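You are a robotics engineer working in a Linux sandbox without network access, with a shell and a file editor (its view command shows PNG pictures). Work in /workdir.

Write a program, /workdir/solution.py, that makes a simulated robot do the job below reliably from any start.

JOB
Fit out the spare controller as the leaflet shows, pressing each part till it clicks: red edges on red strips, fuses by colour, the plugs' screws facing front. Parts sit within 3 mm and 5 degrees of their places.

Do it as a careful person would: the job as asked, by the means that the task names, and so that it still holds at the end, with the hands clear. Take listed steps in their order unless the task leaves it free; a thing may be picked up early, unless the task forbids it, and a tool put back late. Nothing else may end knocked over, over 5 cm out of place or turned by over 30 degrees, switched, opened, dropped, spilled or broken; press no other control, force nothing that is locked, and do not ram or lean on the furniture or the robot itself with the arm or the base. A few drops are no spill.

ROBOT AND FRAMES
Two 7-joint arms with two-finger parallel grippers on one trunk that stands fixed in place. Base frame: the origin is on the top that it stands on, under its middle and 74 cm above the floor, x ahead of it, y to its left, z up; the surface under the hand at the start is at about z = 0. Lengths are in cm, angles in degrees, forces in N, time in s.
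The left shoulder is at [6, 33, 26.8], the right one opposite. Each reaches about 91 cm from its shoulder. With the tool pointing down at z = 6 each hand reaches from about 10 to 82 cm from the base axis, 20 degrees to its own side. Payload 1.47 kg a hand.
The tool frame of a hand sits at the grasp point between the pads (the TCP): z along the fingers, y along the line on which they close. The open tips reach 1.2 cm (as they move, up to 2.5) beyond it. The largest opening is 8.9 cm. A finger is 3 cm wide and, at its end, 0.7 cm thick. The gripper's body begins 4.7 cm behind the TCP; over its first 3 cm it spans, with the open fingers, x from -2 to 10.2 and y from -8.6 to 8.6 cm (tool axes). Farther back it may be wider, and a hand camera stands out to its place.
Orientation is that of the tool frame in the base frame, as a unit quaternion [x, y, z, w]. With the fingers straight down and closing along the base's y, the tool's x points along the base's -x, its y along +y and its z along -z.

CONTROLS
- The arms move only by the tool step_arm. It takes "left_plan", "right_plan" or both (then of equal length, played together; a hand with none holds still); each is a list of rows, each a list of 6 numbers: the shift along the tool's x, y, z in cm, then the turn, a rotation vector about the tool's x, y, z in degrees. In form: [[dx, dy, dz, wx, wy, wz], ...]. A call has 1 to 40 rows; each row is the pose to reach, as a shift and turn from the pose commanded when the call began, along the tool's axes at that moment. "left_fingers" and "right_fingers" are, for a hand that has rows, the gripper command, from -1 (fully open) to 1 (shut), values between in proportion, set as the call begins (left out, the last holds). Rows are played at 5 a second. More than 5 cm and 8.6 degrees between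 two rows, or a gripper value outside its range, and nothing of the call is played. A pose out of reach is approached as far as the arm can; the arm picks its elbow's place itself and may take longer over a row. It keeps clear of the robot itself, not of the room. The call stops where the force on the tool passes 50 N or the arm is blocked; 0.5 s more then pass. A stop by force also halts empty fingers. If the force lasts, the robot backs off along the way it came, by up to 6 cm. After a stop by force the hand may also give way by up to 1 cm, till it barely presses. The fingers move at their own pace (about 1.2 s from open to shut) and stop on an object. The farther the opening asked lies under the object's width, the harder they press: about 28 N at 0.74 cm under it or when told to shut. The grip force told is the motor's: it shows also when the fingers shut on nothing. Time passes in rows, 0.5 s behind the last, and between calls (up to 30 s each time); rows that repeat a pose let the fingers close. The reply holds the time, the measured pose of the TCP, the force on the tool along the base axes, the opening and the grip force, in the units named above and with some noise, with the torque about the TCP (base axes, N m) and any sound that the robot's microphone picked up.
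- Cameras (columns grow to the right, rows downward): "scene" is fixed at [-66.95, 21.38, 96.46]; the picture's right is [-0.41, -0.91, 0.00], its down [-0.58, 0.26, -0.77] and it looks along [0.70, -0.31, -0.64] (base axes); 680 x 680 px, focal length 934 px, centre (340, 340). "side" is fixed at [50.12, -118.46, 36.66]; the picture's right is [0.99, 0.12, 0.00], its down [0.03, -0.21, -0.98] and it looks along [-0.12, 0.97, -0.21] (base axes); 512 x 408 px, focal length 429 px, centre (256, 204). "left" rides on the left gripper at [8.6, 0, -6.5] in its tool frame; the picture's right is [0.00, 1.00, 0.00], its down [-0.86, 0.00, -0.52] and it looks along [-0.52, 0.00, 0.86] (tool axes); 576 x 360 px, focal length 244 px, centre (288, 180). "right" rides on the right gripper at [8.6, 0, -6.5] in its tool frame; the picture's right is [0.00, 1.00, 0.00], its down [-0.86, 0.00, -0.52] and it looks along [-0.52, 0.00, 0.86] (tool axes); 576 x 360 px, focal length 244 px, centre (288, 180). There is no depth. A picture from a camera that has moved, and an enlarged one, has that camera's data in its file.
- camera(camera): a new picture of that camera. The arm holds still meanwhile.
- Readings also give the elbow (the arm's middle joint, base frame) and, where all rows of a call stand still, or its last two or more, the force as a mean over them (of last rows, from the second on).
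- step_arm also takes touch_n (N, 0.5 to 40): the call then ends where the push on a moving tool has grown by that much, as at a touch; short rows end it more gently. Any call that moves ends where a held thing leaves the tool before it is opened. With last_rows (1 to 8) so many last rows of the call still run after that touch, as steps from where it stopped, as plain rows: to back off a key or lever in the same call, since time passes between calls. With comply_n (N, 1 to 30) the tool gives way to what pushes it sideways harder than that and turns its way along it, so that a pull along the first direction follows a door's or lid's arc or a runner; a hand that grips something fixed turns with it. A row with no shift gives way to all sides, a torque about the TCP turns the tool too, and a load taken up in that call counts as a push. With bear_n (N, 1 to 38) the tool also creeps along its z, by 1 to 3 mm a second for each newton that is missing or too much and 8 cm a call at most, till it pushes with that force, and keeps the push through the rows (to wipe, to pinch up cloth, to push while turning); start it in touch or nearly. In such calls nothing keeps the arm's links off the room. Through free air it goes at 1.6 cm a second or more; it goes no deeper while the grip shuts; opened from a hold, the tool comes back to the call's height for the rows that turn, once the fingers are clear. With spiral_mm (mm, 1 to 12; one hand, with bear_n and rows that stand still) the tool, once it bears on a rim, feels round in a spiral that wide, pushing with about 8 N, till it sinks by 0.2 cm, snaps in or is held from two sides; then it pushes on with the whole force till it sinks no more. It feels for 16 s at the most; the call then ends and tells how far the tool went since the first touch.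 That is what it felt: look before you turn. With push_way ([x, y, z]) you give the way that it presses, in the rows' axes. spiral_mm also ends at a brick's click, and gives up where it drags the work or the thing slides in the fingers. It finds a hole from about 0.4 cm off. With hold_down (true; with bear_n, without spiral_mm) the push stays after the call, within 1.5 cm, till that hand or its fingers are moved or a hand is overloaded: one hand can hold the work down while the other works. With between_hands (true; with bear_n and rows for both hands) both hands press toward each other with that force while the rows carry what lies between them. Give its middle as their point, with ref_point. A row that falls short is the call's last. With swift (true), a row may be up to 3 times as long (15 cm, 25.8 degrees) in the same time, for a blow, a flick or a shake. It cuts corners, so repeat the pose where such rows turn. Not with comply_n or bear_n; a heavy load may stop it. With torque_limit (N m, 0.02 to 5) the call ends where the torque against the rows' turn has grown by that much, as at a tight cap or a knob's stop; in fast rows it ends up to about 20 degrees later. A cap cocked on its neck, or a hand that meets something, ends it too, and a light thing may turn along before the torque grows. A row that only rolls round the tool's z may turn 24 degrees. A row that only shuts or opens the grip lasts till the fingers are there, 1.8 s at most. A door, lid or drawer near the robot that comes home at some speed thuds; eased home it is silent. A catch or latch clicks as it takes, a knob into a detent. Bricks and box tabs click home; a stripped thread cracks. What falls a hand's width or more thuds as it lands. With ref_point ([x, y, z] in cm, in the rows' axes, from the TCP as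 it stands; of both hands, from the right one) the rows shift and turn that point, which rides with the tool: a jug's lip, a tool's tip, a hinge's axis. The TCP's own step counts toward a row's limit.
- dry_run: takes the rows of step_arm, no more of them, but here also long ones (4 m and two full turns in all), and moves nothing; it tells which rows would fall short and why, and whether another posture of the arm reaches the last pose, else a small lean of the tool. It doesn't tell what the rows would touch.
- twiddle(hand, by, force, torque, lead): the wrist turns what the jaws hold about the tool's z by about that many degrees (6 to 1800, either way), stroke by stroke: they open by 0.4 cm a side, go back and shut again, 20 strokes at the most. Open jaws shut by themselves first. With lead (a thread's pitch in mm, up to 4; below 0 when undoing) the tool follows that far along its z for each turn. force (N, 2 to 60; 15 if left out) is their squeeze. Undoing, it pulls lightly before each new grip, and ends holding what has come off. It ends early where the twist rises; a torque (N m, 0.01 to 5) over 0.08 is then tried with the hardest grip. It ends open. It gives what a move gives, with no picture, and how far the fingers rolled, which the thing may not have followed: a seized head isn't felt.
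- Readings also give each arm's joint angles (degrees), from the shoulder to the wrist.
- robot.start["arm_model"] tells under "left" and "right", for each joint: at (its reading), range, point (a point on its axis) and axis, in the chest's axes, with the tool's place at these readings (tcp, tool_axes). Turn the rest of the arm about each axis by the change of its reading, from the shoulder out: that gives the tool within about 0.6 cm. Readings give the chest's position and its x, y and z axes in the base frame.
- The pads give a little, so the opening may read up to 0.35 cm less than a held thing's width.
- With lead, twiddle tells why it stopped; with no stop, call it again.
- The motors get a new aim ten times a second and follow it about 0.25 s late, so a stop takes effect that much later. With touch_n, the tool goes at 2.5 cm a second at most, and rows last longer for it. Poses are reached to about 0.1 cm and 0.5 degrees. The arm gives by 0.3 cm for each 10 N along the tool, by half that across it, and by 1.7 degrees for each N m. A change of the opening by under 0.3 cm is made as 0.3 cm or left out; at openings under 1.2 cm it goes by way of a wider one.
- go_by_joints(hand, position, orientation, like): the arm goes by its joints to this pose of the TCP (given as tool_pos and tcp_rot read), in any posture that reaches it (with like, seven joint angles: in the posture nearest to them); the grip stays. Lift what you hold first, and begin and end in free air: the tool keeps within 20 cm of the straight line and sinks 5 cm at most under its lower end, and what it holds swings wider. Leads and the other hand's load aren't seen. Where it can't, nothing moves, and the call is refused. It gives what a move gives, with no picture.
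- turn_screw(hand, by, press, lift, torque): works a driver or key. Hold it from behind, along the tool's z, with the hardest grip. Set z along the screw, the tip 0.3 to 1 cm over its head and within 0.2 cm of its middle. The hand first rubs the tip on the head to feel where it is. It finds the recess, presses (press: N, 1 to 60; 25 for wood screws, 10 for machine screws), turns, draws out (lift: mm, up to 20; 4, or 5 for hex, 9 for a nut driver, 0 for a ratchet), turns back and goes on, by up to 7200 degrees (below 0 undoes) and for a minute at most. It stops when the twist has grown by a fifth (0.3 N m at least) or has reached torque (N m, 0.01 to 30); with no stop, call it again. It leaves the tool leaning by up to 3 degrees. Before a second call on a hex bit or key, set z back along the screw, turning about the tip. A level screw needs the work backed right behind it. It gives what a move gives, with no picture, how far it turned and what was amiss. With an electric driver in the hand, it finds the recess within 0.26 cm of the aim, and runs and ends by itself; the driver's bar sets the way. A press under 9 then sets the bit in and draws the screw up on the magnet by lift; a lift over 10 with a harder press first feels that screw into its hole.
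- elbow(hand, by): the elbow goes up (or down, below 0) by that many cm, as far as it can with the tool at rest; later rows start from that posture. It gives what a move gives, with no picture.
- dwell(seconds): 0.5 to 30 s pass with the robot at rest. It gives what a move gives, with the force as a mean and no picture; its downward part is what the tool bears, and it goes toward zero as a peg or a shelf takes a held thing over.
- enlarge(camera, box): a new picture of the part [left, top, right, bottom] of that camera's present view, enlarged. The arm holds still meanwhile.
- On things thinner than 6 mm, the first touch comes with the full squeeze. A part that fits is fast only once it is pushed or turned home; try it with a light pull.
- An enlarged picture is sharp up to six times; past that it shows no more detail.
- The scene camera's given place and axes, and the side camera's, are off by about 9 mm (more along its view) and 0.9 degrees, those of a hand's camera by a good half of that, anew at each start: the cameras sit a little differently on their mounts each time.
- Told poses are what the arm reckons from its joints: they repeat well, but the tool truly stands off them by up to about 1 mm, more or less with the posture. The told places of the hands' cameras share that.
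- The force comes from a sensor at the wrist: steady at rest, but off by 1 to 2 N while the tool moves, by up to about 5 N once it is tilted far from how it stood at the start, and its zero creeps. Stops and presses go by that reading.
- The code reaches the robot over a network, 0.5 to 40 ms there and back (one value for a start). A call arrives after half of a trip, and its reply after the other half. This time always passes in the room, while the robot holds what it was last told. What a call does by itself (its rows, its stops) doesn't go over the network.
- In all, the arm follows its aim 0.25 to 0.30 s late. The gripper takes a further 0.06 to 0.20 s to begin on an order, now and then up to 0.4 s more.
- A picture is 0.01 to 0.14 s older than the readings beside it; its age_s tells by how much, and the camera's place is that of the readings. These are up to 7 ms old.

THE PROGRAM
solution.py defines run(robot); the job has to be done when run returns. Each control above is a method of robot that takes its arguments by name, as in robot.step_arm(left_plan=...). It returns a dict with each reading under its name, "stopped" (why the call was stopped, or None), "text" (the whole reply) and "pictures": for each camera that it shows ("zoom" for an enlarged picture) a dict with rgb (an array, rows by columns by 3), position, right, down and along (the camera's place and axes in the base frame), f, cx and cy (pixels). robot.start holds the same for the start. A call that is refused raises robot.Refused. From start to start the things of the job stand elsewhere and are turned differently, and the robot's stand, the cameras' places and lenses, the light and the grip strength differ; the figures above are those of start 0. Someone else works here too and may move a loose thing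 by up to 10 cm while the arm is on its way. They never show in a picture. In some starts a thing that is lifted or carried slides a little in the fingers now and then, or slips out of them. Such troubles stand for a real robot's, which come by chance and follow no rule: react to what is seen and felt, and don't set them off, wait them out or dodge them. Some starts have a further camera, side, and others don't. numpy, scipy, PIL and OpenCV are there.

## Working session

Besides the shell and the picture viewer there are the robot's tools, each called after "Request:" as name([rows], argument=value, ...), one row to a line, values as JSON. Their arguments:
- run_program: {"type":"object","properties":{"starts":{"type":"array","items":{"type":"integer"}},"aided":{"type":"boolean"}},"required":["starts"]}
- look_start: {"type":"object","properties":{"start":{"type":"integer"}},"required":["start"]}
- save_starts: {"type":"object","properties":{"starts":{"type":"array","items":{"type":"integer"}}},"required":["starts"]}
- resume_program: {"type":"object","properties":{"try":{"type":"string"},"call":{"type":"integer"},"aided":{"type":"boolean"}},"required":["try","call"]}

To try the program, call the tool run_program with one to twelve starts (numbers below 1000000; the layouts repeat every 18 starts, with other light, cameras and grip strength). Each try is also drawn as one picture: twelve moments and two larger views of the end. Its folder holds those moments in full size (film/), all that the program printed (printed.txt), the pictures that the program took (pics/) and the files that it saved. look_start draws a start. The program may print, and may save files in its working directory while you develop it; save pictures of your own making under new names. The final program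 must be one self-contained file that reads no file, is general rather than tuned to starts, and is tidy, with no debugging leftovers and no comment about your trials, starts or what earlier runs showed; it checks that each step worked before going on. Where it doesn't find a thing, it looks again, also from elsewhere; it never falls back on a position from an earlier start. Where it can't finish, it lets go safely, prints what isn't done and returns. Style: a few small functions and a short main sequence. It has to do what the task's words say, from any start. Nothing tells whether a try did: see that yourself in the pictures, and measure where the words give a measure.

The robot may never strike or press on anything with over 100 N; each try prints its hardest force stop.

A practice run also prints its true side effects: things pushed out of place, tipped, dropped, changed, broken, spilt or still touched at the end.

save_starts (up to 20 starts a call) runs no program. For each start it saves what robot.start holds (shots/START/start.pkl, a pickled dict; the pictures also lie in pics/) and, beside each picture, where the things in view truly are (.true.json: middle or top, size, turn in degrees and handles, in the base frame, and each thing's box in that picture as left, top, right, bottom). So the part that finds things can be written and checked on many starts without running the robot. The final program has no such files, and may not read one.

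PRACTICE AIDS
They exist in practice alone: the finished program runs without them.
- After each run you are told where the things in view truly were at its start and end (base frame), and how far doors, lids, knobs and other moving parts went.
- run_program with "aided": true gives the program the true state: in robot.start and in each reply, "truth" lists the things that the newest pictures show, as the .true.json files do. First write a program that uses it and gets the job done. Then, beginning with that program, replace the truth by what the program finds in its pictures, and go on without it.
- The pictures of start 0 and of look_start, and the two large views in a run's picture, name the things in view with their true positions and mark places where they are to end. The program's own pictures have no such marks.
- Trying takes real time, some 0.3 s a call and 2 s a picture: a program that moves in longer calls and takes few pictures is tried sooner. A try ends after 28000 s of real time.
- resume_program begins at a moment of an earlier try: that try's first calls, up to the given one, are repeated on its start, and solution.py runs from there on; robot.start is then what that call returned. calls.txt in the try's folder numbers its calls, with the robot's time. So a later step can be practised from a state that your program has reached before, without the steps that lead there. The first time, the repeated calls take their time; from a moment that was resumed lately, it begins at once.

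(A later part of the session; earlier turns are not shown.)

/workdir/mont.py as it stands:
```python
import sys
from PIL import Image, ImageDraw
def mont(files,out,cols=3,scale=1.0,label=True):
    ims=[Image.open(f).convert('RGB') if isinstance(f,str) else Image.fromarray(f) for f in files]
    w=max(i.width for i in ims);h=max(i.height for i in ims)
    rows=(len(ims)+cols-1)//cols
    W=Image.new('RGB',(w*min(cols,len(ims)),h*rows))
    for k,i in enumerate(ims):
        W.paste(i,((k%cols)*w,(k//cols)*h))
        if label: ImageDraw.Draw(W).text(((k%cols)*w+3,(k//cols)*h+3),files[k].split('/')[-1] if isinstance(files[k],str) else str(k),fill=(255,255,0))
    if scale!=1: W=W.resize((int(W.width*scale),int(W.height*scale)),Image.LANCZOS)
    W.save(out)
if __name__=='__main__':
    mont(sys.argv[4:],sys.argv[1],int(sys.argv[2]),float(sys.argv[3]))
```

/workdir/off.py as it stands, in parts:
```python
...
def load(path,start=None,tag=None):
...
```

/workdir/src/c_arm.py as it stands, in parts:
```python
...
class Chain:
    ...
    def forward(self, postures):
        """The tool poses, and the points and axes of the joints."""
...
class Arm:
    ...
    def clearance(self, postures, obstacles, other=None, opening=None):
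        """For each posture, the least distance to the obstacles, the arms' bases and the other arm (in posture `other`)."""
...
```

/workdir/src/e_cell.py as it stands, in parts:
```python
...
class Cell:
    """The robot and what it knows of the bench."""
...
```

```bash
cd /workdir && python3 - <<'E'
from off import *
log=pickle.load(open('runs/027_start10/log.pkl','rb'))
st=pickle.load(open('shots/10/start.pkl','rb'));cell=Cell(types.SimpleNamespace(start=st));L,R=cell.arms
np.set_printoptions(precision=0)
rows=[]
for r in log:
    a=cell.arms[r['side']=='right'];d=abs(r['got']-r['like']).max()
    qs=np.linspace(r['q0'],r['like'],12)
    own=a.clearance(qs,[],False,8.9);mast=a.clearance(qs,cell.tall,False,8.9)
    T=a.chain.forward(qs)[0][:,:3,3]
    rows.append((d,r['like'][1],own[-1],own.min(),mast.min(),norm(T[-1]-a.chain.point[0]),min(T[0,2],T[-1,2])-T[:,2].min(),abs(r['like'][5]),r['like'],'body' in r['dry']))
for name,k,rev in (('d',0,1),('J2',1,0),('own',3,0),('sink',6,1),('J6',7,0)):
    print(name)
    for x in sorted(rows,key=lambda x:x[k],reverse=rev)[:5]: print('   ',' '.join('%.1f'%v for v in x[:8]),x[8],x[9])
qs=np.linspace([-17.6,-51.1,13.9,129.9,10.9,100.1,73.2],[17.6,-86.1,4.2,142.7,-5.6,93.8,17.7],8);print(L.clearance(qs,[],False,8.9))
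E
```

```text
d
    103.4 -66.9 12.6 12.6 8.7 48.2 0.0 7.6 [ 30. -67.   1. 150. -11.   8. -64.] False
    14.7 -1.0 30.2 29.4 18.8 53.3 0.0 74.6 [-32.  -1.  -0.  95.   4.  75. -18.] False
    14.2 -2.4 24.7 24.7 22.2 36.3 0.0 91.1 [-67.  -2.  -5. 115.   9.  91. -25.] False
    10.0 4.2 24.7 13.8 13.8 39.1 0.0 84.6 [-65.   4.   0. 114.  -6.  85. -13.] False
    8.1 -2.1 25.4 12.1 5.5 47.0 0.0 73.0 [ 41.  -2.   3. 112.  26.  73.  26.] False
J2
    2.7 -86.5 1.5 1.5 1.5 20.4 0.0 92.5 [ 37. -87.  33. 172.  40.  92. -85.] False
    0.7 -79.8 3.3 3.3 3.3 17.9 0.0 95.4 [-10. -80. -25. 160. -27.  95.  49.] False
    0.5 -78.9 2.9 2.0 2.0 26.5 0.0 81.3 [ 28. -79.  48. 165.  51.  81. 151.] False
    3.3 -77.3 7.5 7.5 5.2 19.2 0.0 95.7 [ 98. -77.   3. 146.  14.  96.  39.] False
    0.4 -72.3 5.2 3.6 3.6 15.0 0.0 120.9 [-16. -72.   1. 134. -13. 121. 101.] False
own
    2.7 -86.5 1.5 1.5 1.5 20.4 0.0 92.5 [ 37. -87.  33. 172.  40.  92. -85.] False
    0.3 -57.0 1.6 1.6 1.6 18.2 0.0 86.4 [ 76. -57.   4. 170. -20.  86. 132.] False
    2.0 -21.6 19.4 1.7 1.7 27.5 0.0 92.3 [ 73. -22.   7. 130.  -5.  92.   5.] False
    0.9 -52.8 8.4 1.8 1.8 31.4 0.0 48.4 [ 50. -53.  -1. 162.   8.  48. -21.] False
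    0.5 -78.9 2.9 2.0 2.0 26.5 0.0 81.3 [ 28. -79.  48. 165.  51.  81. 151.] False
sink
    0.5 -17.6 7.0 7.0 7.0 21.7 0.9 95.8 [-67. -18.  -7. 149.  29.  96. 144.] False
    1.0 -31.7 9.7 3.6 3.6 22.4 0.6 83.8 [-97. -32. -17. 150.   8.  84.  37.] False
    0.3 -24.6 2.6 2.6 2.6 13.9 0.5 103.3 [-36. -25.  -7. 153.  15. 103. 133.] False
    0.7 -49.7 7.0 2.3 2.3 18.7 0.2 87.3 [ 10. -50.   0. 155.   5.  87.  38.] False
    2.5 -53.8 5.4 5.4 2.4 17.3 0.1 90.5 [115. -54.   1. 156.  -9.  91. -38.] False
J6
    1.3 -17.1 23.2 23.2 15.2 61.4 0.0 2.7 [  2. -17.  15. 119. -92.   3. -50.] False
    103.4 -66.9 12.6 12.6 8.7 48.2 0.0 7.6 [ 30. -67.   1. 150. -11.   8. -64.] False
    0.3 -48.1 15.4 14.2 11.0 50.4 0.0 7.9 [ -4. -48.  17. 142. -76.   8.  -7.] False
    0.4 -33.3 20.8 20.6 14.1 58.5 0.0 14.7 [  8. -33.   2. 127. -40.  15. -41.] False
    1.0 -44.5 20.7 20.5 8.6 58.9 0.0 16.6 [ -6. -45.   3. 127. -72. -17.  -1.] False
[12. 11. 11. 12. 12. 12. 12. 12.]
```

```bash
cd /workdir; ls; wc -l src/*; cat build.py dev.py ck.py
```

```text
__pycache__
ba.py
build.py
cal005.npy
cal005b.npy
ck.py
dev.py
eng.py
exp
kin.py
lib.py
mfit.py
mfit2.py
mfit3.py
mont.py
off.py
ortho.py
pf.py
pics
runs
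shots
solution.py
src
start0
summ.py
summ2.py
t.py
truths.py
v
  114 src/a_geometry.py
   93 src/b_models.py
   70 src/b_parts.py
  261 src/c_arm.py
  232 src/d_vision.py
   35 src/e_cell.py
  135 src/f_survey.py
   80 src/g_finding.py
  244 src/h_handling.py
  130 src/i_fitting.py
 1394 total
import sys,glob,re
# python3 build.py [final] [extra files]
args=sys.argv[1:]
final='final' in args
extra=[a for a in args if a!='final']
files=sorted(glob.glob('/workdir/src/*.py'))+extra
text='\n\n\n'.join(open(f).read().strip('\n') for f in files)+'\n'
if final:
    text=''.join(l for l in text.splitlines(True) if not l.rstrip().endswith('# dev'))
else:
    text=text.replace('from scipy.spatial.transform import Rotation\n','from scipy.spatial.transform import Rotation\nimport sys; sys.path.insert(0,"/workdir"); import dev\n',1)
open('/workdir/solution.py','w').write(text)
compile(text,'solution.py','exec')
print(len(text.splitlines()),'lines')
import pickle,numpy as np,time,os
from PIL import Image
np.set_printoptions(precision=3,suppress=True,linewidth=200)
_f=None
TW=100
views=[]
def P(*a):
    global _f
    if _f is None: _f=open('dbg.txt','a')
    print(*a,file=_f,flush=True)
def keep(v,tag,**k):
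    views.append(dict(tag=tag,rgb=v.rgb,f=v.f,centre=v.centre,told=v.told,tool=v.tool,side=v.arm.side,mount=v.arm.mount.copy(),opening=v.arm.opening,
                      joints={a.side:a.joints for a in v.arm.cell.arms},truth=v.arm.cell.state.get('truth'),**k))
    return v
def save(name='views.pkl',**k): pickle.dump(dict(views=views,**k),open(name,'wb'))
def img(name,rgb): Image.fromarray(np.asarray(rgb,np.uint8)).save(name)
ncalls=0
last=[]
def trace(name,a,r):
    global ncalls;ncalls+=1
    extra=[l for l in r['text'].splitlines() if not l.startswith(('left','right','chest','time','truth','picture','Picture','stops so far')) and 'changed by as much' not in l] if name in('step_arm','go_by_joints') else []
    if extra: P('   ~',name,'#%d t=%.1f'%(ncalls,r['time']),[e[:TW] for e in extra])
    if 'passed its limit' in r['text'] or 'blocked' in r['text']:
        P('   BUMP',{k:np.round(v,1).tolist() if not isinstance(v,str) else v for k,v in a.items() if 'plan' not in k},[(k,r[k]) for k in r if 'joint' in k or 'tool_pos' in k or 'wrist_force' in k])
_n=0
def overlay(sights,outline,tag):
    global _n
    ims={}
    for v,m,T,o in sights:
        im=ims.setdefault(id(v),v.rgb.copy())
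        for q in outline(v,m,T,o,4)[1]: im[int(round(q[1])),int(round(q[0]))]=(255,0,255)
    _n+=1
    for k,im in enumerate(ims.values()): img('o%03d_%s_%d.png'%(_n,tag,k),im)
    P('   [o%03d]'%_n)

def checkpoint(cell,part,tag=''):
    if not tag: P('=====',part.name,'t=%.1f'%cell.state['time'],'cpu %.0f'%time.process_time())
    rel=cell.tall[1][0]
    if not os.path.exists('field.npy'): np.save('field.npy',rel.field.astype(np.float16))
    st={k:v for k,v in cell.start.items() if k not in('pictures','truth')}
    st['pictures']={k:dict(f=v['f'],shape=v['rgb'].shape) for k,v in cell.start['pictures'].items() if k in('left','right')}
    pickle.dump(dict(start=st,board=cell.board,arms=[(a.mount,a.balance,a.target,a.held,cell.parts.index(a.part) if a.part else None) for a in cell.arms],fitted=[p.fitted for p in cell.parts],
        sightings=[tuple(s) for s in cell.sightings],time=cell.state['time'],ncalls=ncalls,clicks=cell.clicks),open('ck%02d%s.pkl'%(cell.parts.index(part),tag),'wb'))
def restore(G,robot,path):
    d=pickle.load(open('/workdir/runs/'+path+'.pkl','rb'));run='/workdir/runs/'+path.split('/')[0]
    st=dict(d['start']);pics={k:dict(f=v['f'],rgb=np.zeros(v['shape'])) for k,v in st['pictures'].items()}
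    st.update(robot.start);st['pictures']=pics;robot.start=st
    cell=G['Cell'](robot);cell.board=d['board']
    global ncalls;ncalls=d['ncalls']
    rel=object.__new__(G['Relief']);rel.field=np.load(run+'/field.npy').astype(float);cell.tall.append((rel,cell.board))
    for p,f in zip(cell.parts,d['fitted']): p.fitted=f
    for a,(m,b,t,h,k) in zip(cell.arms,d['arms']): a.mount,a.balance,a.target,a.held,a.part=m,b,t,h,None if k is None else cell.parts[k]
    cell.sightings=[G['Sighting'](*s) for s in d['sightings']]
    for r in pickle.load(open(run+'/views.pkl','rb'))['views']:
        if r['tag']=='survey':
            t=r['told'];cell.views.append(G['View'](dict(rgb=r['rgb'],f=r['f'],cx=r['centre'][0]+.5,cy=r['centre'][1]+.5,position=t[:3,3],right=t[:3,0],down=t[:3,1],along=t[:3,2]),cell.arms[r['side']=='right']))
            views.append(r)
    return cell
import pickle,glob,sys
for f in sorted(glob.glob('/workdir/runs/%s/ck*.pkl'%sys.argv[1])):
    d=pickle.load(open(f,'rb'));print(f.split('/')[-1][:-4],d.get('ncalls'),'t=%.0f'%d['time'],end='; ')
```

```bash
cd /workdir; cat src/a_geometry.py src/b_models.py src/b_parts.py
```

```text
"""Fits out the spare controller: drivers, processor, relay, fuses, plugs, fan bridge and fan.

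Everything is modelled as coloured boxes. The hand cameras are calibrated on the controller, and a
part is located by fitting its model to enlarged pictures. A part that lies on its side is passed
from one hand to the other to bring it upright. Lengths are in cm, angles in degrees, and poses are
4 x 4 matrices in the base frame unless their name says otherwise.
"""
import collections
import functools
import itertools

import cv2
import numpy as np
from numpy.linalg import inv, norm
from scipy import ndimage
from scipy.optimize import least_squares
from scipy.spatial.transform import Rotation


class Trouble(Exception):
    """A step could not be planned, or its check failed."""


# ---------------------------------------------------------------- poses and boxes

def shift(x, y, z):
    pose = np.eye(4)
    pose[:3, 3] = x, y, z
    return pose


def twist(six):
    """The pose given by a shift and a rotation vector."""
    pose = shift(*six[:3])
    pose[:3, :3] = Rotation.from_rotvec(six[3:], degrees=True).as_matrix()
    return pose


def untwist(pose):
    return np.r_[pose[:3, 3], Rotation.from_matrix(pose[:3, :3]).as_rotvec(degrees=True)]


def turn(axis, angle):
    return twist(angle * np.eye(6)[3 + "xyz".index(axis)])


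def carry(pose, points):
    return points @ np.swapaxes(pose[..., :3, :3], -1, -2) + (pose[:3, 3] if pose.ndim == 2 else pose[:, None, :3, 3])


def heading(vector):
    return np.degrees(np.arctan2(vector[1], vector[0]))


PALETTE = dict(table=(135, 103, 72), red=(185, 50, 46), blue=(35, 80, 150), tray=(90, 150, 205),
               green=(65, 160, 95), pcb=(35, 90, 55), black=(42, 42, 42), white=(200, 200, 196),
               gold=(170, 135, 60), orange=(215, 115, 45), yellow=(212, 168, 42), metal=(170, 170, 168))
COLOURS = list(PALETTE)


def box(colour, x, y, dx, dy, bottom, top):
    return [(COLOURS.index(colour), x - dx / 2, y - dy / 2, bottom, x + dx / 2, y + dy / 2, top)]


def boxes(colour, xs, ys, dx, dy, bottom, top):
    return [box(colour, x, y, dx, dy, bottom, top)[0] for x in xs for y in ys]


def walls(colour, x, y, outer, inner, bottom, top):
    """Four walls round a rectangular hole."""
    (ox, oy), (ix, iy) = outer, inner
    return (boxes(colour, x + BOTH * (ox + ix) / 4, [y], (ox - ix) / 2, oy, bottom, top)
            + boxes(colour, [x], y + BOTH * (oy + iy) / 4, ix, (oy - iy) / 2, bottom, top))


def row(count, pitch):
    return (np.arange(count) - (count - 1) / 2) * pitch


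BOTH = row(2, 2)


class Model:
    """A rigid thing made of coloured boxes."""

    def __init__(self, pieces):
        pieces = np.array(pieces, float)
        self.colour, self.low, self.high = pieces[:, 0].astype(int), pieces[:, 1:4], pieces[:, 4:]
        self.middle = (self.low.min(0) + self.high.max(0)) / 2
        self.size = self.high.max(0) - self.low.min(0)
        self.corners = np.vstack([list(itertools.product(*zip(low, high))) for low, high in zip(self.low, self.high)])

    def hull(self):
        """One box round it all."""
        return Model([[0, *self.low.min(0), *self.high.max(0)]])

    @functools.lru_cache
    def skin(self, spacing):
        """Points on the faces of all boxes."""
        points = []
        for low, high in zip(self.low, self.high):
            steps = [np.linspace(0, 1, int(np.ceil(length / spacing)) + 1) for length in high - low]
            grid = np.array(list(itertools.product(*steps)))
            points.append(low + grid[((grid == 0) | (grid == 1)).any(1)] * (high - low))
        return np.vstack(points)

    def distance(self, points):
        """How far points lie outside the boxes (negative inside)."""
        best = np.full(points.shape[:-1], np.inf)
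        for low, high in zip(self.low, self.high):
            out = np.maximum(low - points, points - high)
            best = np.minimum(best, norm(np.maximum(out, 0), axis=-1) + np.minimum(out.max(-1), 0))
        return best
# ---------------------------------------------------------------- the things of the job
# The controller's frame has x to the right and y to the back, as in the leaflet's view from above.
# A part's frame is turned like the controller's once the part is fitted, with z = 0 at its lowest point.

PCB_TOP = 1.2
DRIVER_X = row(5, 2.8)
PLUG_X = {3: -5.6, 4: -0.8, 6: 5.0}
FUSE_X = dict(red=4.6, yellow=7.4)


def controller_model():
    z = PCB_TOP
    pieces = box("pcb", 0, 0, 17.3, 12.7, 0, z + .03) + walls("tray", 0, 0, (18, 13.4), (17.3, 12.7), 0, 1.58)
    pieces += boxes("tray", BOTH * 10.1, [0], 2.2, 2.4, 0, .4) + boxes("metal", DRIVER_X, [.8], .45, .45, z, 1.95)
    for colour, side in (("red", -1), ("black", 1)):
        pieces += boxes(colour, DRIVER_X + side * .635, [.8], .377, 2.144, z, 2.05)
        pieces += box(colour, -5.4, -4 + side * 1.27, 3.92, .377, z, 2.05)
        pieces += walls("black", .8 + side * .6, -4, (1.2, 2.1), (.135, 1.045), z, 2.2)
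        pieces += walls("tray", side * 8.1, .8, (1.0, 4.19), (.44, 3.635), z, 2.2)
    for poles, x in PLUG_X.items():
        pieces += walls("green", x, 5, (poles * .508 + .19, 1.095), (poles * .508 - .125, .775), z, 2.1)
    for colour, x in FUSE_X.items():
        pieces += walls("black", x, -4, (.745, 2.09), (.14, 1.52), z, 2.09) + box(colour, x, -4, 1.935, 3.23, z, z + .035)
    return Model(pieces)


def driver_model():
    return Model(box("red", -.637, 0, .286, 2.03, .58, 1.0) + box("black", .637, 0, .286, 2.03, .58, .83)
                 + box("white", .143, 0, 1.274, 2.03, .83, 1.0) + box("blue", 0, 0, .87, 1.3, 1.0, 2.29)
                 + boxes("gold", BOTH * .635, row(8, .254), .07, .07, 0, .58))


def processor_model():
    return Model(box("black", 0, 0, 4.99, 2.85, .84, 1.0) + box("red", 0, -1.27, 3.83, .33, .59, 1.01)
                 + box("black", 0, 1.27, 3.83, .26, .59, .84) + box("metal", .9, 0, 1.8, 1.6, 1.0, 1.3)
                 + box("metal", -2.25, 0, .69, .87, 1.0, 1.27) + boxes("gold", row(15, .254), BOTH * 1.27, .07, .07, 0, .59))


def relay_model():
    return Model(box("orange", 0, 0, 2.27, 1.72, .82, 3.19) + boxes("gold", BOTH * .6, BOTH * .3, .07, .36, 0, .82))


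def fuse_model(colour):
    return Model(box(colour, 0, 0, .36, 1.78, .655, 1.71) + box(colour, 0, 0, .5, 1.88, 1.71, 1.885)
                 + boxes("metal", [0], BOTH * .46, .07, .517, 0, .655))


def plug_model(poles):
    length, xs = poles * .508, row(poles, .508)
    return Model(box("green", 0, 0, length - .015, 1.285, .78, 2.06) + box("green", 0, 0, length - .19, .7, 0, .78)
                 + boxes("metal", xs, [-.69], .28, .1, 1.3, 1.58) + boxes("black", xs, [.105], .32, .4, 2.0, 2.063))


def bridge_model():
    return Model(boxes("white", BOTH * 8.1, [0], .37, 3.52, 0, 3.5) + boxes("white", BOTH * 7.8, [0], 1.02, 4.82, 3.5, 3.8)
                 + boxes("white", [0], BOTH * 1.98, 14.58, .86, 3.5, 3.8) + boxes("white", BOTH * 2.5, [0], 1.26, 3.1, 3.5, 3.8)
                 + walls("white", 0, 0, (4.68, 4.68), (4.08, 4.08), 3.8, 4.3))


def fan_model():
    return Model(box("black", 0, 0, 3.99, 3.99, 0, 1.48) + boxes("white", [0], [0], 1.45, .8, 1.48, 1.49)
                 + boxes("white", [0], [0], .8, 1.45, 1.48, 1.49))


CONTROLLER = controller_model()
LITTER = Model(box("table", 0, 0, 400, 400, -10, 4.4))     # the layer in which loose parts may lie
LEAFLET_HEIGHT, LEAFLET_SLOPE = 27, 1.45


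# ---------------------------------------------------------------- the robot's own shape

DOWN = turn("y", 180)
CAMERA = np.array([[0, -.856, -.517, 8.62], [1, 0, 0, 0], [0, -.517, .856, -6.5], [0, 0, 0, 1]])
FULL_OPENING = 8.9
MAST = Model(box("black", 0, 0, 9.8, 6, 0, 9) + box("black", 0, 0, 6, 9.8, 0, 9) + box("black", 0, 0, 8, 8, 0, 9)
             + box("black", -2, 0, 18.5, 5.4, 8.5, 12) + box("black", -2, 0, 6, 4.4, 12, 40) + box("black", -6, 0, 10, 6, 40, 90))
PALM = Model(box("white", 0, 0, 6.4, 9, -8, -4) + box("white", 0, 0, 7.6, 10.4, -18, -8)
             + box("black", -4.9, 0, 2.6, 3.6, -12.3, -8) + box("black", 8.9, 0, 3.4, 3.2, -10.2, -6.4))


def tip_length(opening):
    """How far the finger tips reach beyond the TCP; the linkage swings them forward as they shut."""
    return np.sqrt(5.5 ** 2 - (opening / 2 - .9) ** 2) - 3


@functools.lru_cache
def finger_model(opening, travel=0):
    """Both fingers; `travel` adds the room that each sweeps as it shuts."""
    half, tip = opening / 2, tip_length(opening)
    return Model(boxes("black", [0], BOTH * (half + .33 - travel / 2), 3.1, .66 + travel, tip - 4, tip)
                 + boxes("black", [0], BOTH * (half + 1), 1.6, .7, tip - 4, tip - .45)
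                 + boxes("black", [0], BOTH * (half + 1.4), 3.1, 2.4, tip - 6.5, tip - 4)
                 + boxes("black", [0], BOTH * (half + 3.3), 1.4, 1.6, tip - 9, tip - 4.5))
# ---------------------------------------------------------------- parts and ways to hold them

class Grip:
    """The tool's pose in the part's frame, and the width that the fingers close on."""

    def __init__(self, tool, width, cost):
        self.tool, self.width, self.cost = tool, width, cost


def grip_at(axis, width, tip, lean, flip, cost):
    """Fingers closing along the part's x or y, their tips at `tip`, leaning away from straight down."""
    tool = shift(*tip) @ turn("z", 90 * (axis == "x")) @ turn("y", lean) @ DOWN @ turn("z", 180 * flip)
    return Grip(tool @ shift(0, 0, -tip_length(width)), width, cost)


def top_grips(*ways):
    """Grips for fitting, from (axis, width, height of the tips), the best first."""
    return [grip_at(axis, width, (0, 0, height), 0, flip, k) for k, (axis, width, height) in enumerate(ways) for flip in (0, 1)]


def low_grips(ceiling, *ways):
    """Grips from the side or from below that leave the part free above `ceiling`, from (axis, width, reach past the middle)."""
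    grips = []
    for (axis, width, reach), flip in itertools.product(ways, (0, 1)):
        grips.append(grip_at(axis, width, (0, 0, ceiling), 180, flip, 1))
        for side, lean in itertools.product(BOTH, (90, 105)):
            tip = turn("z", 90 * (axis == "x")) @ shift(-side * reach, 0, ceiling) @ turn("y", side * lean) @ shift(side * 1.55, 0, 0)
            grips.append(grip_at(axis, width, tip[:3, 3], side * lean, flip, (lean - 90) / 10))
    return grips


class Part:
    """A part: its seat on the controller, how deep it goes in, its ways to lie on the bench and to be held."""

    def __init__(self, name, colour, model, seat, depth, rests, top, low, symmetry=1):
        self.name, self.colour, self.model, self.depth, self.top, self.low = name, colour, model, depth, top, low
        self.seats = [shift(*seat) @ turn("z", 360 * k / symmetry) for k in range(symmetry)]
        turns = [turn(axis, angle) for axis, angle in rests]
        self.rests = [shift(*-carry(t, model.middle)[:2], -carry(t, model.corners)[:, 2].min()) @ t for t in turns]
        sizes = (model.high - model.low)[model.colour == COLOURS.index(colour)]
        self.area = (sizes * np.roll(sizes, 1, 1)).sum() / 2    # how much of its colour shows, on average
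        self.fitted = False


def part_list():
    """The parts in the leaflet's order."""
    upright, upturned, sides = [("x", 0)], [("x", 180)], [("x", -90), ("x", 90), ("y", -90), ("y", 90)]
    parts = [Part(f"stepper driver {k + 1}", "blue", driver_model(), (x, .8, 1.47), .58,
                  [("y", -105), ("y", 105), ("x", -106), ("x", 106)] + upright + upturned,
                  top_grips(("y", 1.3, 1.15), ("y", 1.3, 1.5)), low_grips(1.2, ("y", 2.03, .5), ("x", 1.56, .7)))
             for k, x in enumerate(DRIVER_X)]
    parts.append(Part("processor board", "black", processor_model(), (-5.4, -4, 1.46), .59, upright + upturned,
                      top_grips(("x", 5.05, .42), ("y", 2.85, .66)), low_grips(1.1, ("y", 2.85, 0))))
    parts.append(Part("relay", "orange", relay_model(), (.8, -4, 1.38), .82, sides + upright + upturned,
                      top_grips(("x", 2.27, 1.6), ("x", 2.27, 2.2), ("y", 1.72, 2.2)), low_grips(1.85, ("x", 2.27, .55), ("y", 1.72, .8))))
    for colour, x in FUSE_X.items():
        fuse = Part(f"{colour} fuse", colour, fuse_model(colour), (x, -4, 1.435), .655, [("y", -87)],
                    top_grips(("y", 1.85, .9), ("y", 1.85, 1.42), ("x", .5, .9)), low_grips(1.2, ("y", 1.8, .2)), symmetry=2)
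        fuse.rests.append(shift(0, 0, .5))
        parts.append(fuse)
    for poles, x in PLUG_X.items():
        length = poles * .508
        parts.append(Part(f"{poles}-pole plug", "green", plug_model(poles), (x, 5, 1.32), .78, upright + sides + upturned,
                          top_grips(("x", length, 1.05), ("x", length, 1.52), ("y", 1.3, 1.05)),
                          low_grips(1.27, ("x", length, .4), ("y", 1.3, length / 2 - .3))))
    parts.append(Part("fan bridge", "white", bridge_model(), (0, .8, 1.3), .9, upright + upturned + sides[:1],
                      top_grips(("y", 4.82, 3.15)), [], symmetry=2))
    parts.append(Part("fan", "black", fan_model(), (0, .8, 5.1), .5, upright + upturned,
                      top_grips(("x", 3.99, .7), ("y", 3.99, .7)), low_grips(1.2, ("x", 3.99, 0), ("y", 3.99, 0)), symmetry=4))
    return parts
```

```bash
cd /workdir; cat src/c_arm.py
```

```text
# ---------------------------------------------------------------- arms

LIFT = 7            # how far above a grip the hand arrives and leaves


class Chain:
    """Kinematics of one arm, for many postures at once."""

    def __init__(self, model, chest):
        self.at, self.axis = np.array(model["at"]), np.array(model["axis"])
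        self.low, self.high = np.array(model["range"]).T
        self.point = np.array(model["point"]) + chest
        self.tool = shift(*np.add(model["tcp"], chest))
        self.tool[:3, :3] = Rotation.from_matrix(np.transpose(model["tool_axes"])).as_matrix()

    def forward(self, postures):
        """The tool poses, and the points and axes of the joints."""
        turns = (np.atleast_2d(postures) - self.at)[:, :, None] * self.axis
        spin = Rotation.from_rotvec(turns.reshape(-1, 3), degrees=True).as_matrix().reshape(-1, 7, 3, 3)
        links = np.tile(np.eye(4), (len(spin), 7, 1, 1))
        links[..., :3, :3], links[..., :3, 3] = spin, self.point - np.einsum("njab,jb->nja", spin, self.point)
        for joint in range(1, 7):
            links[:, joint] = links[:, joint - 1] @ links[:, joint]
        points, axes = (np.einsum("njab,jb->nja", links[..., :3, :3], v) for v in (self.point, self.axis))
        return links[:, 6] @ self.tool, points + links[..., :3, 3], axes

    def solve(self, goals, postures, relax=1.0, steps=30):
        """Damped least squares; while `relax` acts, the joints drift off their ends and the elbow keeps its swing."""
        q = np.array(postures, float)
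        swing = q[:, 2].copy()
        for step in range(steps):
            tool, points, axes = self.forward(q)
            spin = Rotation.from_matrix(goals[..., :3, :3] @ tool[:, :3, :3].transpose(0, 2, 1)).as_rotvec()
            error = np.c_[(goals[..., :3, 3] - tool[:, :3, 3]) / 30, spin][..., None]
            jt = np.concatenate([np.cross(axes, tool[:, None, :3, 3] - points) / 30, axes], 2)
            j = jt.transpose(0, 2, 1)
            pull = .6 * (np.clip(q, self.low + 25, self.high - 25) - q) + np.outer(swing - q[:, 2], np.eye(7)[2]) * .1
            pull = np.radians(pull)[..., None] * relax * (step < steps - 5)
            move = (pull + jt @ np.linalg.solve(j @ jt + 1e-3 * np.eye(6), error - j @ pull))[..., 0]
            q += np.degrees(move) / np.maximum(1, 2 * abs(move).max(1))[:, None]
            q[:, ::2] = (q[:, ::2] + 180) % 360 - 180 if relax else q[:, ::2]
            q[:, 1::2] = np.clip(q, self.low, self.high)[:, 1::2]
        return q, (norm(error[..., 0], axis=1) < 2e-3) & (self.leeway(q).min(1) > (7 if relax else 2))

    def leeway(self, postures):
        return np.minimum(postures - self.low, self.high - postures)

    def postures(self, goals):
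        """Postures that reach the goals, and the number of the goal that each one reaches."""
        shapes = np.array([(0, 0, 0, 110, 0, 80, 0), (0, 0, 0, 110, 75, 50, 0), (-40, -20, 45, 150, 35, 50, 0),
                           (-75, -15, 65, 160, -148, -35, 0), (-75, 15, 80, 155, 148, -30, 0)])
        shapes = np.vstack([shapes, shapes[1:] * [-1, 1, -1, 1, -1, 1, 1]])
        seeds = np.vstack([shapes + heading(goal[:3, 3] - self.point[0]) * np.eye(7)[0] for goal in goals])
        index = np.repeat(np.arange(len(goals)), len(shapes))
        rolls = (inv(self.forward(seeds)[0]) @ np.array(goals)[index])[:, :2, :2]
        seeds[:, 6] = np.degrees(np.arctan2(rolls[:, 1, 0] - rolls[:, 0, 1], rolls[:, 0, 0] + rolls[:, 1, 1]))
        q, solved = self.solve(np.array(goals)[index], seeds)
        return q[solved], index[solved]

    def balls(self, postures):
        """Tool poses, and centres and radii of balls that cover the arm from the shoulder to the wrist."""
        tool, p, axes = self.forward(postures)
        spans = [(0, 2, (.2, .45, .7, .9), 7.5), (3, 4, (.15, .3, .45), 7.5), (3, 4, (.6, .8, 1), 6), (4, 6, (.35,), 6)]
        balls = [(p[:, joint] + side * reach * axes[:, joint], radius) for joint, reach, radius in ((1, 5, 7), (3, 7, 7)) for side in BOTH]
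        balls += [(p[:, a] + t * (p[:, b] - p[:, a]), radius) for a, b, ts, radius in spans for t in ts]
        balls += [(p[:, 6] - 8 * tool[:, :3, 2], 5.5)]
        return tool, np.stack([centre for centre, _ in balls], 1), np.array([radius for _, radius in balls])


class Arm:
    """One arm with its gripper and camera."""

    def __init__(self, cell, side):
        self.cell, self.side = cell, side
        self.chain = Chain(cell.state["arm_model"][side], cell.state["chest position"])
        self.base = self.chain.point[0] * [1, 1, 0]
        self.target = self.pose     # the pose last commanded, from which rows count
        self.mount = np.eye(4)      # how the camera sits off its told place
        self.balance = None         # gains that take out the camera's colour cast
        self.part = None            # what the fingers hold ...
        self.held = None            # ... and its pose in the tool frame

    def read(self, name):
        return np.array(self.cell.state[f"{self.side}_{name}"])

    @property
    def other(self):
        return next(arm for arm in self.cell.arms if arm is not self)

    @property
    def joints(self):
        return self.read("joint angles")

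    @property
    def opening(self):
        return float(self.read("opening"))

    @property
    def pose(self):
        pose = shift(*self.read("tool_pos"))
        pose[:3, :3] = Rotation.from_quat(self.read("tcp_rot")).as_matrix()
        return pose

    def clearance(self, postures, obstacles, other=None, opening=None):
        """For each posture, the least distance to the obstacles, the arms' bases and the other arm (in posture `other`)."""
        tool, centres, radii = self.chain.balls(postures)
        shape = [PALM.skin(4), finger_model(opening or self.opening).skin(3.5)]
        if self.part:
            shape.append(carry(self.held, self.part.model.hull.skin(3)))
        points = np.concatenate([carry(tool, np.vstack(shape)), centres], 1)
        pad = np.r_[np.zeros(points.shape[1] - len(radii)), radii]
        gaps = [model.distance(carry(inv(pose), points)) - pad for model, pose in obstacles]
        for arm in self.cell.arms:
            column = norm(points - np.clip(points, arm.base, arm.chain.point[0]), axis=-1) - 5.3 - pad
            gaps.append(column if arm is not self else np.delete(column, np.s_[-len(radii):-5], 1))
        gaps += [np.delete(norm(points - centres[:, [k]], axis=-1) - 6 - pad, np.s_[-len(radii):-2], 1) for k in (0, 1, 4, 5)]
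        if other is not False:
            tool, centres, radii = self.other.chain.balls(self.other.joints if other is None else other)
            gaps += [norm(points - centres[:, [k]], axis=-1) - radius - pad for k, radius in enumerate(radii)]
            gaps += [model.distance(carry(inv(tool), points)) - pad for model in (PALM, finger_model(self.other.opening))]
        return np.min([gap.min(1) for gap in gaps], 0)

    def route(self, goal):
        """Postures to pass on a clear way to the goal posture, or None."""
        start, obstacles = self.joints, self.cell.obstacles()
        ends = self.clearance([start, goal], obstacles) - .3

        def clear(a, b):
            steps = np.linspace(a, b, int(abs(b - a).max() / 4) + 3)
            margin = np.min([end + abs(steps - q).max(1) / 15 for end, q in zip(ends, (start, goal))], 0)
            return (self.clearance(steps, obstacles) > np.minimum(margin, 2)).all()

        if clear(start, goal):
            return [goal]
        spread = np.random.default_rng(0).normal(size=(240, 7)) * np.linspace(.2, 1.4, 240)[:, None]
        middles = start + np.resize([.5, .2, .8], 240)[:, None] * (goal - start)
        vias = np.clip(middles + spread * [35, 25, 15, 25, 25, 30, 50], self.chain.low + 15, self.chain.high - 15)
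        vias = vias[self.clearance(vias, obstacles) > 3]
        firsts, lasts = [], []
        for via in vias[np.argsort(norm(vias - start, axis=1) + norm(vias - goal, axis=1))][:60]:
            there, on = clear(start, via), clear(via, goal)
            if there and on:
                return [via, goal]
            firsts, lasts = firsts + [via] * int(there), lasts + [via] * int(on)
        return next(([a, b, goal] for a in firsts[:6] for b in lasts[:6] if clear(a, b)), None)

    def swing(self, posture):
        """Goes straight to a posture by the joints; in halves where the tool's way bows much or the move is refused."""
        start = self.joints
        tools = self.chain.forward(np.linspace(start, posture, 9))[0]
        if norm((tools - np.linspace(tools[0], tools[-1], 9))[:, :3, 3], axis=1).max() < 6:
            try:
                reply = self.cell.call("go_by_joints", hand=self.side, position=tools[-1, :3, 3].tolist(), like=posture.tolist(),
                                       orientation=Rotation.from_matrix(tools[-1, :3, :3]).as_quat().tolist())
                self.target = self.pose if reply["stopped"] else tools[-1]
                self.check_hold()
                if reply["stopped"]:
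                    raise Trouble(f"the {self.side} arm met something on its way")
                return True
            except self.cell.robot.Refused:
                dev.P('REFUSED', self.side, start, posture)  # dev
                if abs(posture - start).max() < 12:
                    return False
        return self.swing((start + posture) / 2) and self.swing(posture)

    def travel(self, posture):
        """Goes to a posture by a clear way. False if it can't."""
        vias = self.route(posture)
        return vias is not None and all(self.swing(via) for via in vias)

    def strain(self, postures):
        """How cramped postures are."""
        ends = np.maximum(0, 25 - self.chain.leeway(postures)).sum(1)
        return (abs(postures[:, 2]) + np.maximum(0, abs(postures[:, 4]) - 90) + ends * 3) / 70

    def options(self, goals, costs=0, margin=1.5, other=None, opening=None):
        """The clear ways to stand at the goals, as (cost, number of the goal, posture), the cheapest first."""
        q, index = self.chain.postures(goals)
        if not len(q):
            return []
        room = self.clearance(q, self.cell.obstacles(), other, opening)
        cost = self.strain(q) + abs(q - self.joints).max(1) / 150 + np.resize(costs, len(goals))[index] + np.maximum(0, 3 - room) / 4
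        cost += self.cell.random.random(len(q)) * self.cell.setbacks
        return [(cost[k], index[k], q[k]) for k in np.argsort(cost) if room[k] > margin]

    def can_advance(self, posture, goal, opening):
        """Whether the tool can go on from a posture to a goal close by."""
        q, solved = self.chain.solve(goal, [posture], relax=0, steps=8)
        return solved[0] and self.clearance(q, self.cell.tall, False, opening)[0] > .4

    def reach(self, goals, costs=0, margin=1.5, other=None):
        """Goes to the best of several tool poses and returns its number."""
        for _, index, posture in self.options(goals, costs, margin, other)[:8]:
            if self.travel(posture):
                return index
        raise Trouble(f"the {self.side} hand finds no clear way")

    def park(self, other=None):
        """Goes high up and near its own base, well clear of the other arm (in posture `other`)."""
        parked = self.pose[2, 3] > 34 and norm((self.pose[:3, 3] - self.base)[:2]) < 24
        if not parked or self.clearance([self.joints], [], other)[0] < 4:
            angles = np.array([15, 40, -10, -30, 80, 130])
            spots = [shift(*self.base) @ turn("z", np.sign(self.base[1]) * angle) @ shift(22, 0, 38) @ DOWN for angle in angles]
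            self.reach([spot @ turn("z", roll) for spot in spots for roll in (0, 90, -90)], np.repeat(range(6), 3) * .3, 4, other)

    def go(self, posture):
        """Sends the other arm out of the way and goes to a posture. False if it can't."""
        self.other.park(posture)
        return self.travel(posture)

    def step(self, rows, **options):
        reply = self.cell.call("step_arm", **{self.side + "_plan": np.array(rows, float).tolist()}, **options)
        goal = self.target @ twist(rows[-1])
        lag = untwist(inv(goal) @ self.pose)
        if "spiral_mm" in options or norm(lag[:2]) > .25 or norm(lag[3:]) > 1.5:
            self.target = self.pose
        else:
            self.target = goal @ shift(0, 0, lag[2] * bool(reply["stopped"] or "bear_n" in options or abs(lag[2]) > .25))
        self.check_hold()
        return reply

    def move(self, goal, pace=2.5, **options):
        """Moves the tool in a straight line, by `pace` cm a row at the most. False if it doesn't get there."""
        way = untwist(inv(self.target) @ goal)
        count = int(np.clip(np.ceil(max(norm(way[:3]) / pace, norm(way[3:]) / 7)), 1, 39))
        reply = self.step([way * min(1, (k + 1) / count) for k in range(count + 1)], **options)
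        return not reply["stopped"] and norm((goal - self.pose)[:3, 3]) < .3

    def fingers(self, opening):
        self.step([[0] * 6], **{self.side + "_fingers": float(np.clip(1 - 2 * opening / FULL_OPENING, -1, 1))})

    def rise(self, height=LIFT):
        self.move(shift(0, 0, height) @ self.target, pace=1.5)

    def check_hold(self):
        if self.part and self.opening < .15:
            name, self.part = self.part.name, None
            raise Trouble(f"the {name} slipped out of the fingers")

    def enlarged(self, middle, share):
        """An enlarged picture of a share of the view's width; its middle is given in shares of the view, too."""
        frame, half = np.array(self.cell.start["pictures"][self.side]["rgb"].shape[1::-1]), np.clip(share, 1 / 6, 1) / 2
        middle = np.clip(middle, half, 1 - half)
        corners = np.r_[(middle - half) * frame, (middle + half) * frame].round().astype(int).tolist()
        return View(self.cell.call("enlarge", camera=self.side, box=corners)["pictures"]["zoom"], self)

    def picture(self, target=None, width=None):
        """A picture from this hand; with a target, enlarged to show `width` cm round it."""
        if target is None:
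            return View(self.cell.call("camera", camera=self.side)["pictures"][self.side], self)
        lens = self.cell.start["pictures"][self.side]
        x, y, depth = carry(inv(self.pose @ CAMERA @ self.mount), np.array(target, float))
        scale = lens["f"] / depth / np.array(lens["rgb"].shape[1::-1])
        return self.enlarged(.5 + scale * [x, y], width * scale[1])

    def aim(self, target, distance, elevations, bearings=range(0, 360, 30), rolls=(0,)):
        """Points the camera at a target. A bearing is the way it looks, seen from above; the first elevation is preferred."""
        angles = list(itertools.product(elevations, bearings, rolls))
        cameras = [shift(*target) @ turn("z", bearing + 90) @ turn("x", 90 + elevation) @ shift(0, 0, -distance) @ turn("z", roll)
                   for elevation, bearing, roll in angles]
        return angles[self.reach(cameras @ inv(CAMERA @ self.mount), [abs(angle[0] - elevations[0]) / 8 for angle in angles])]
```

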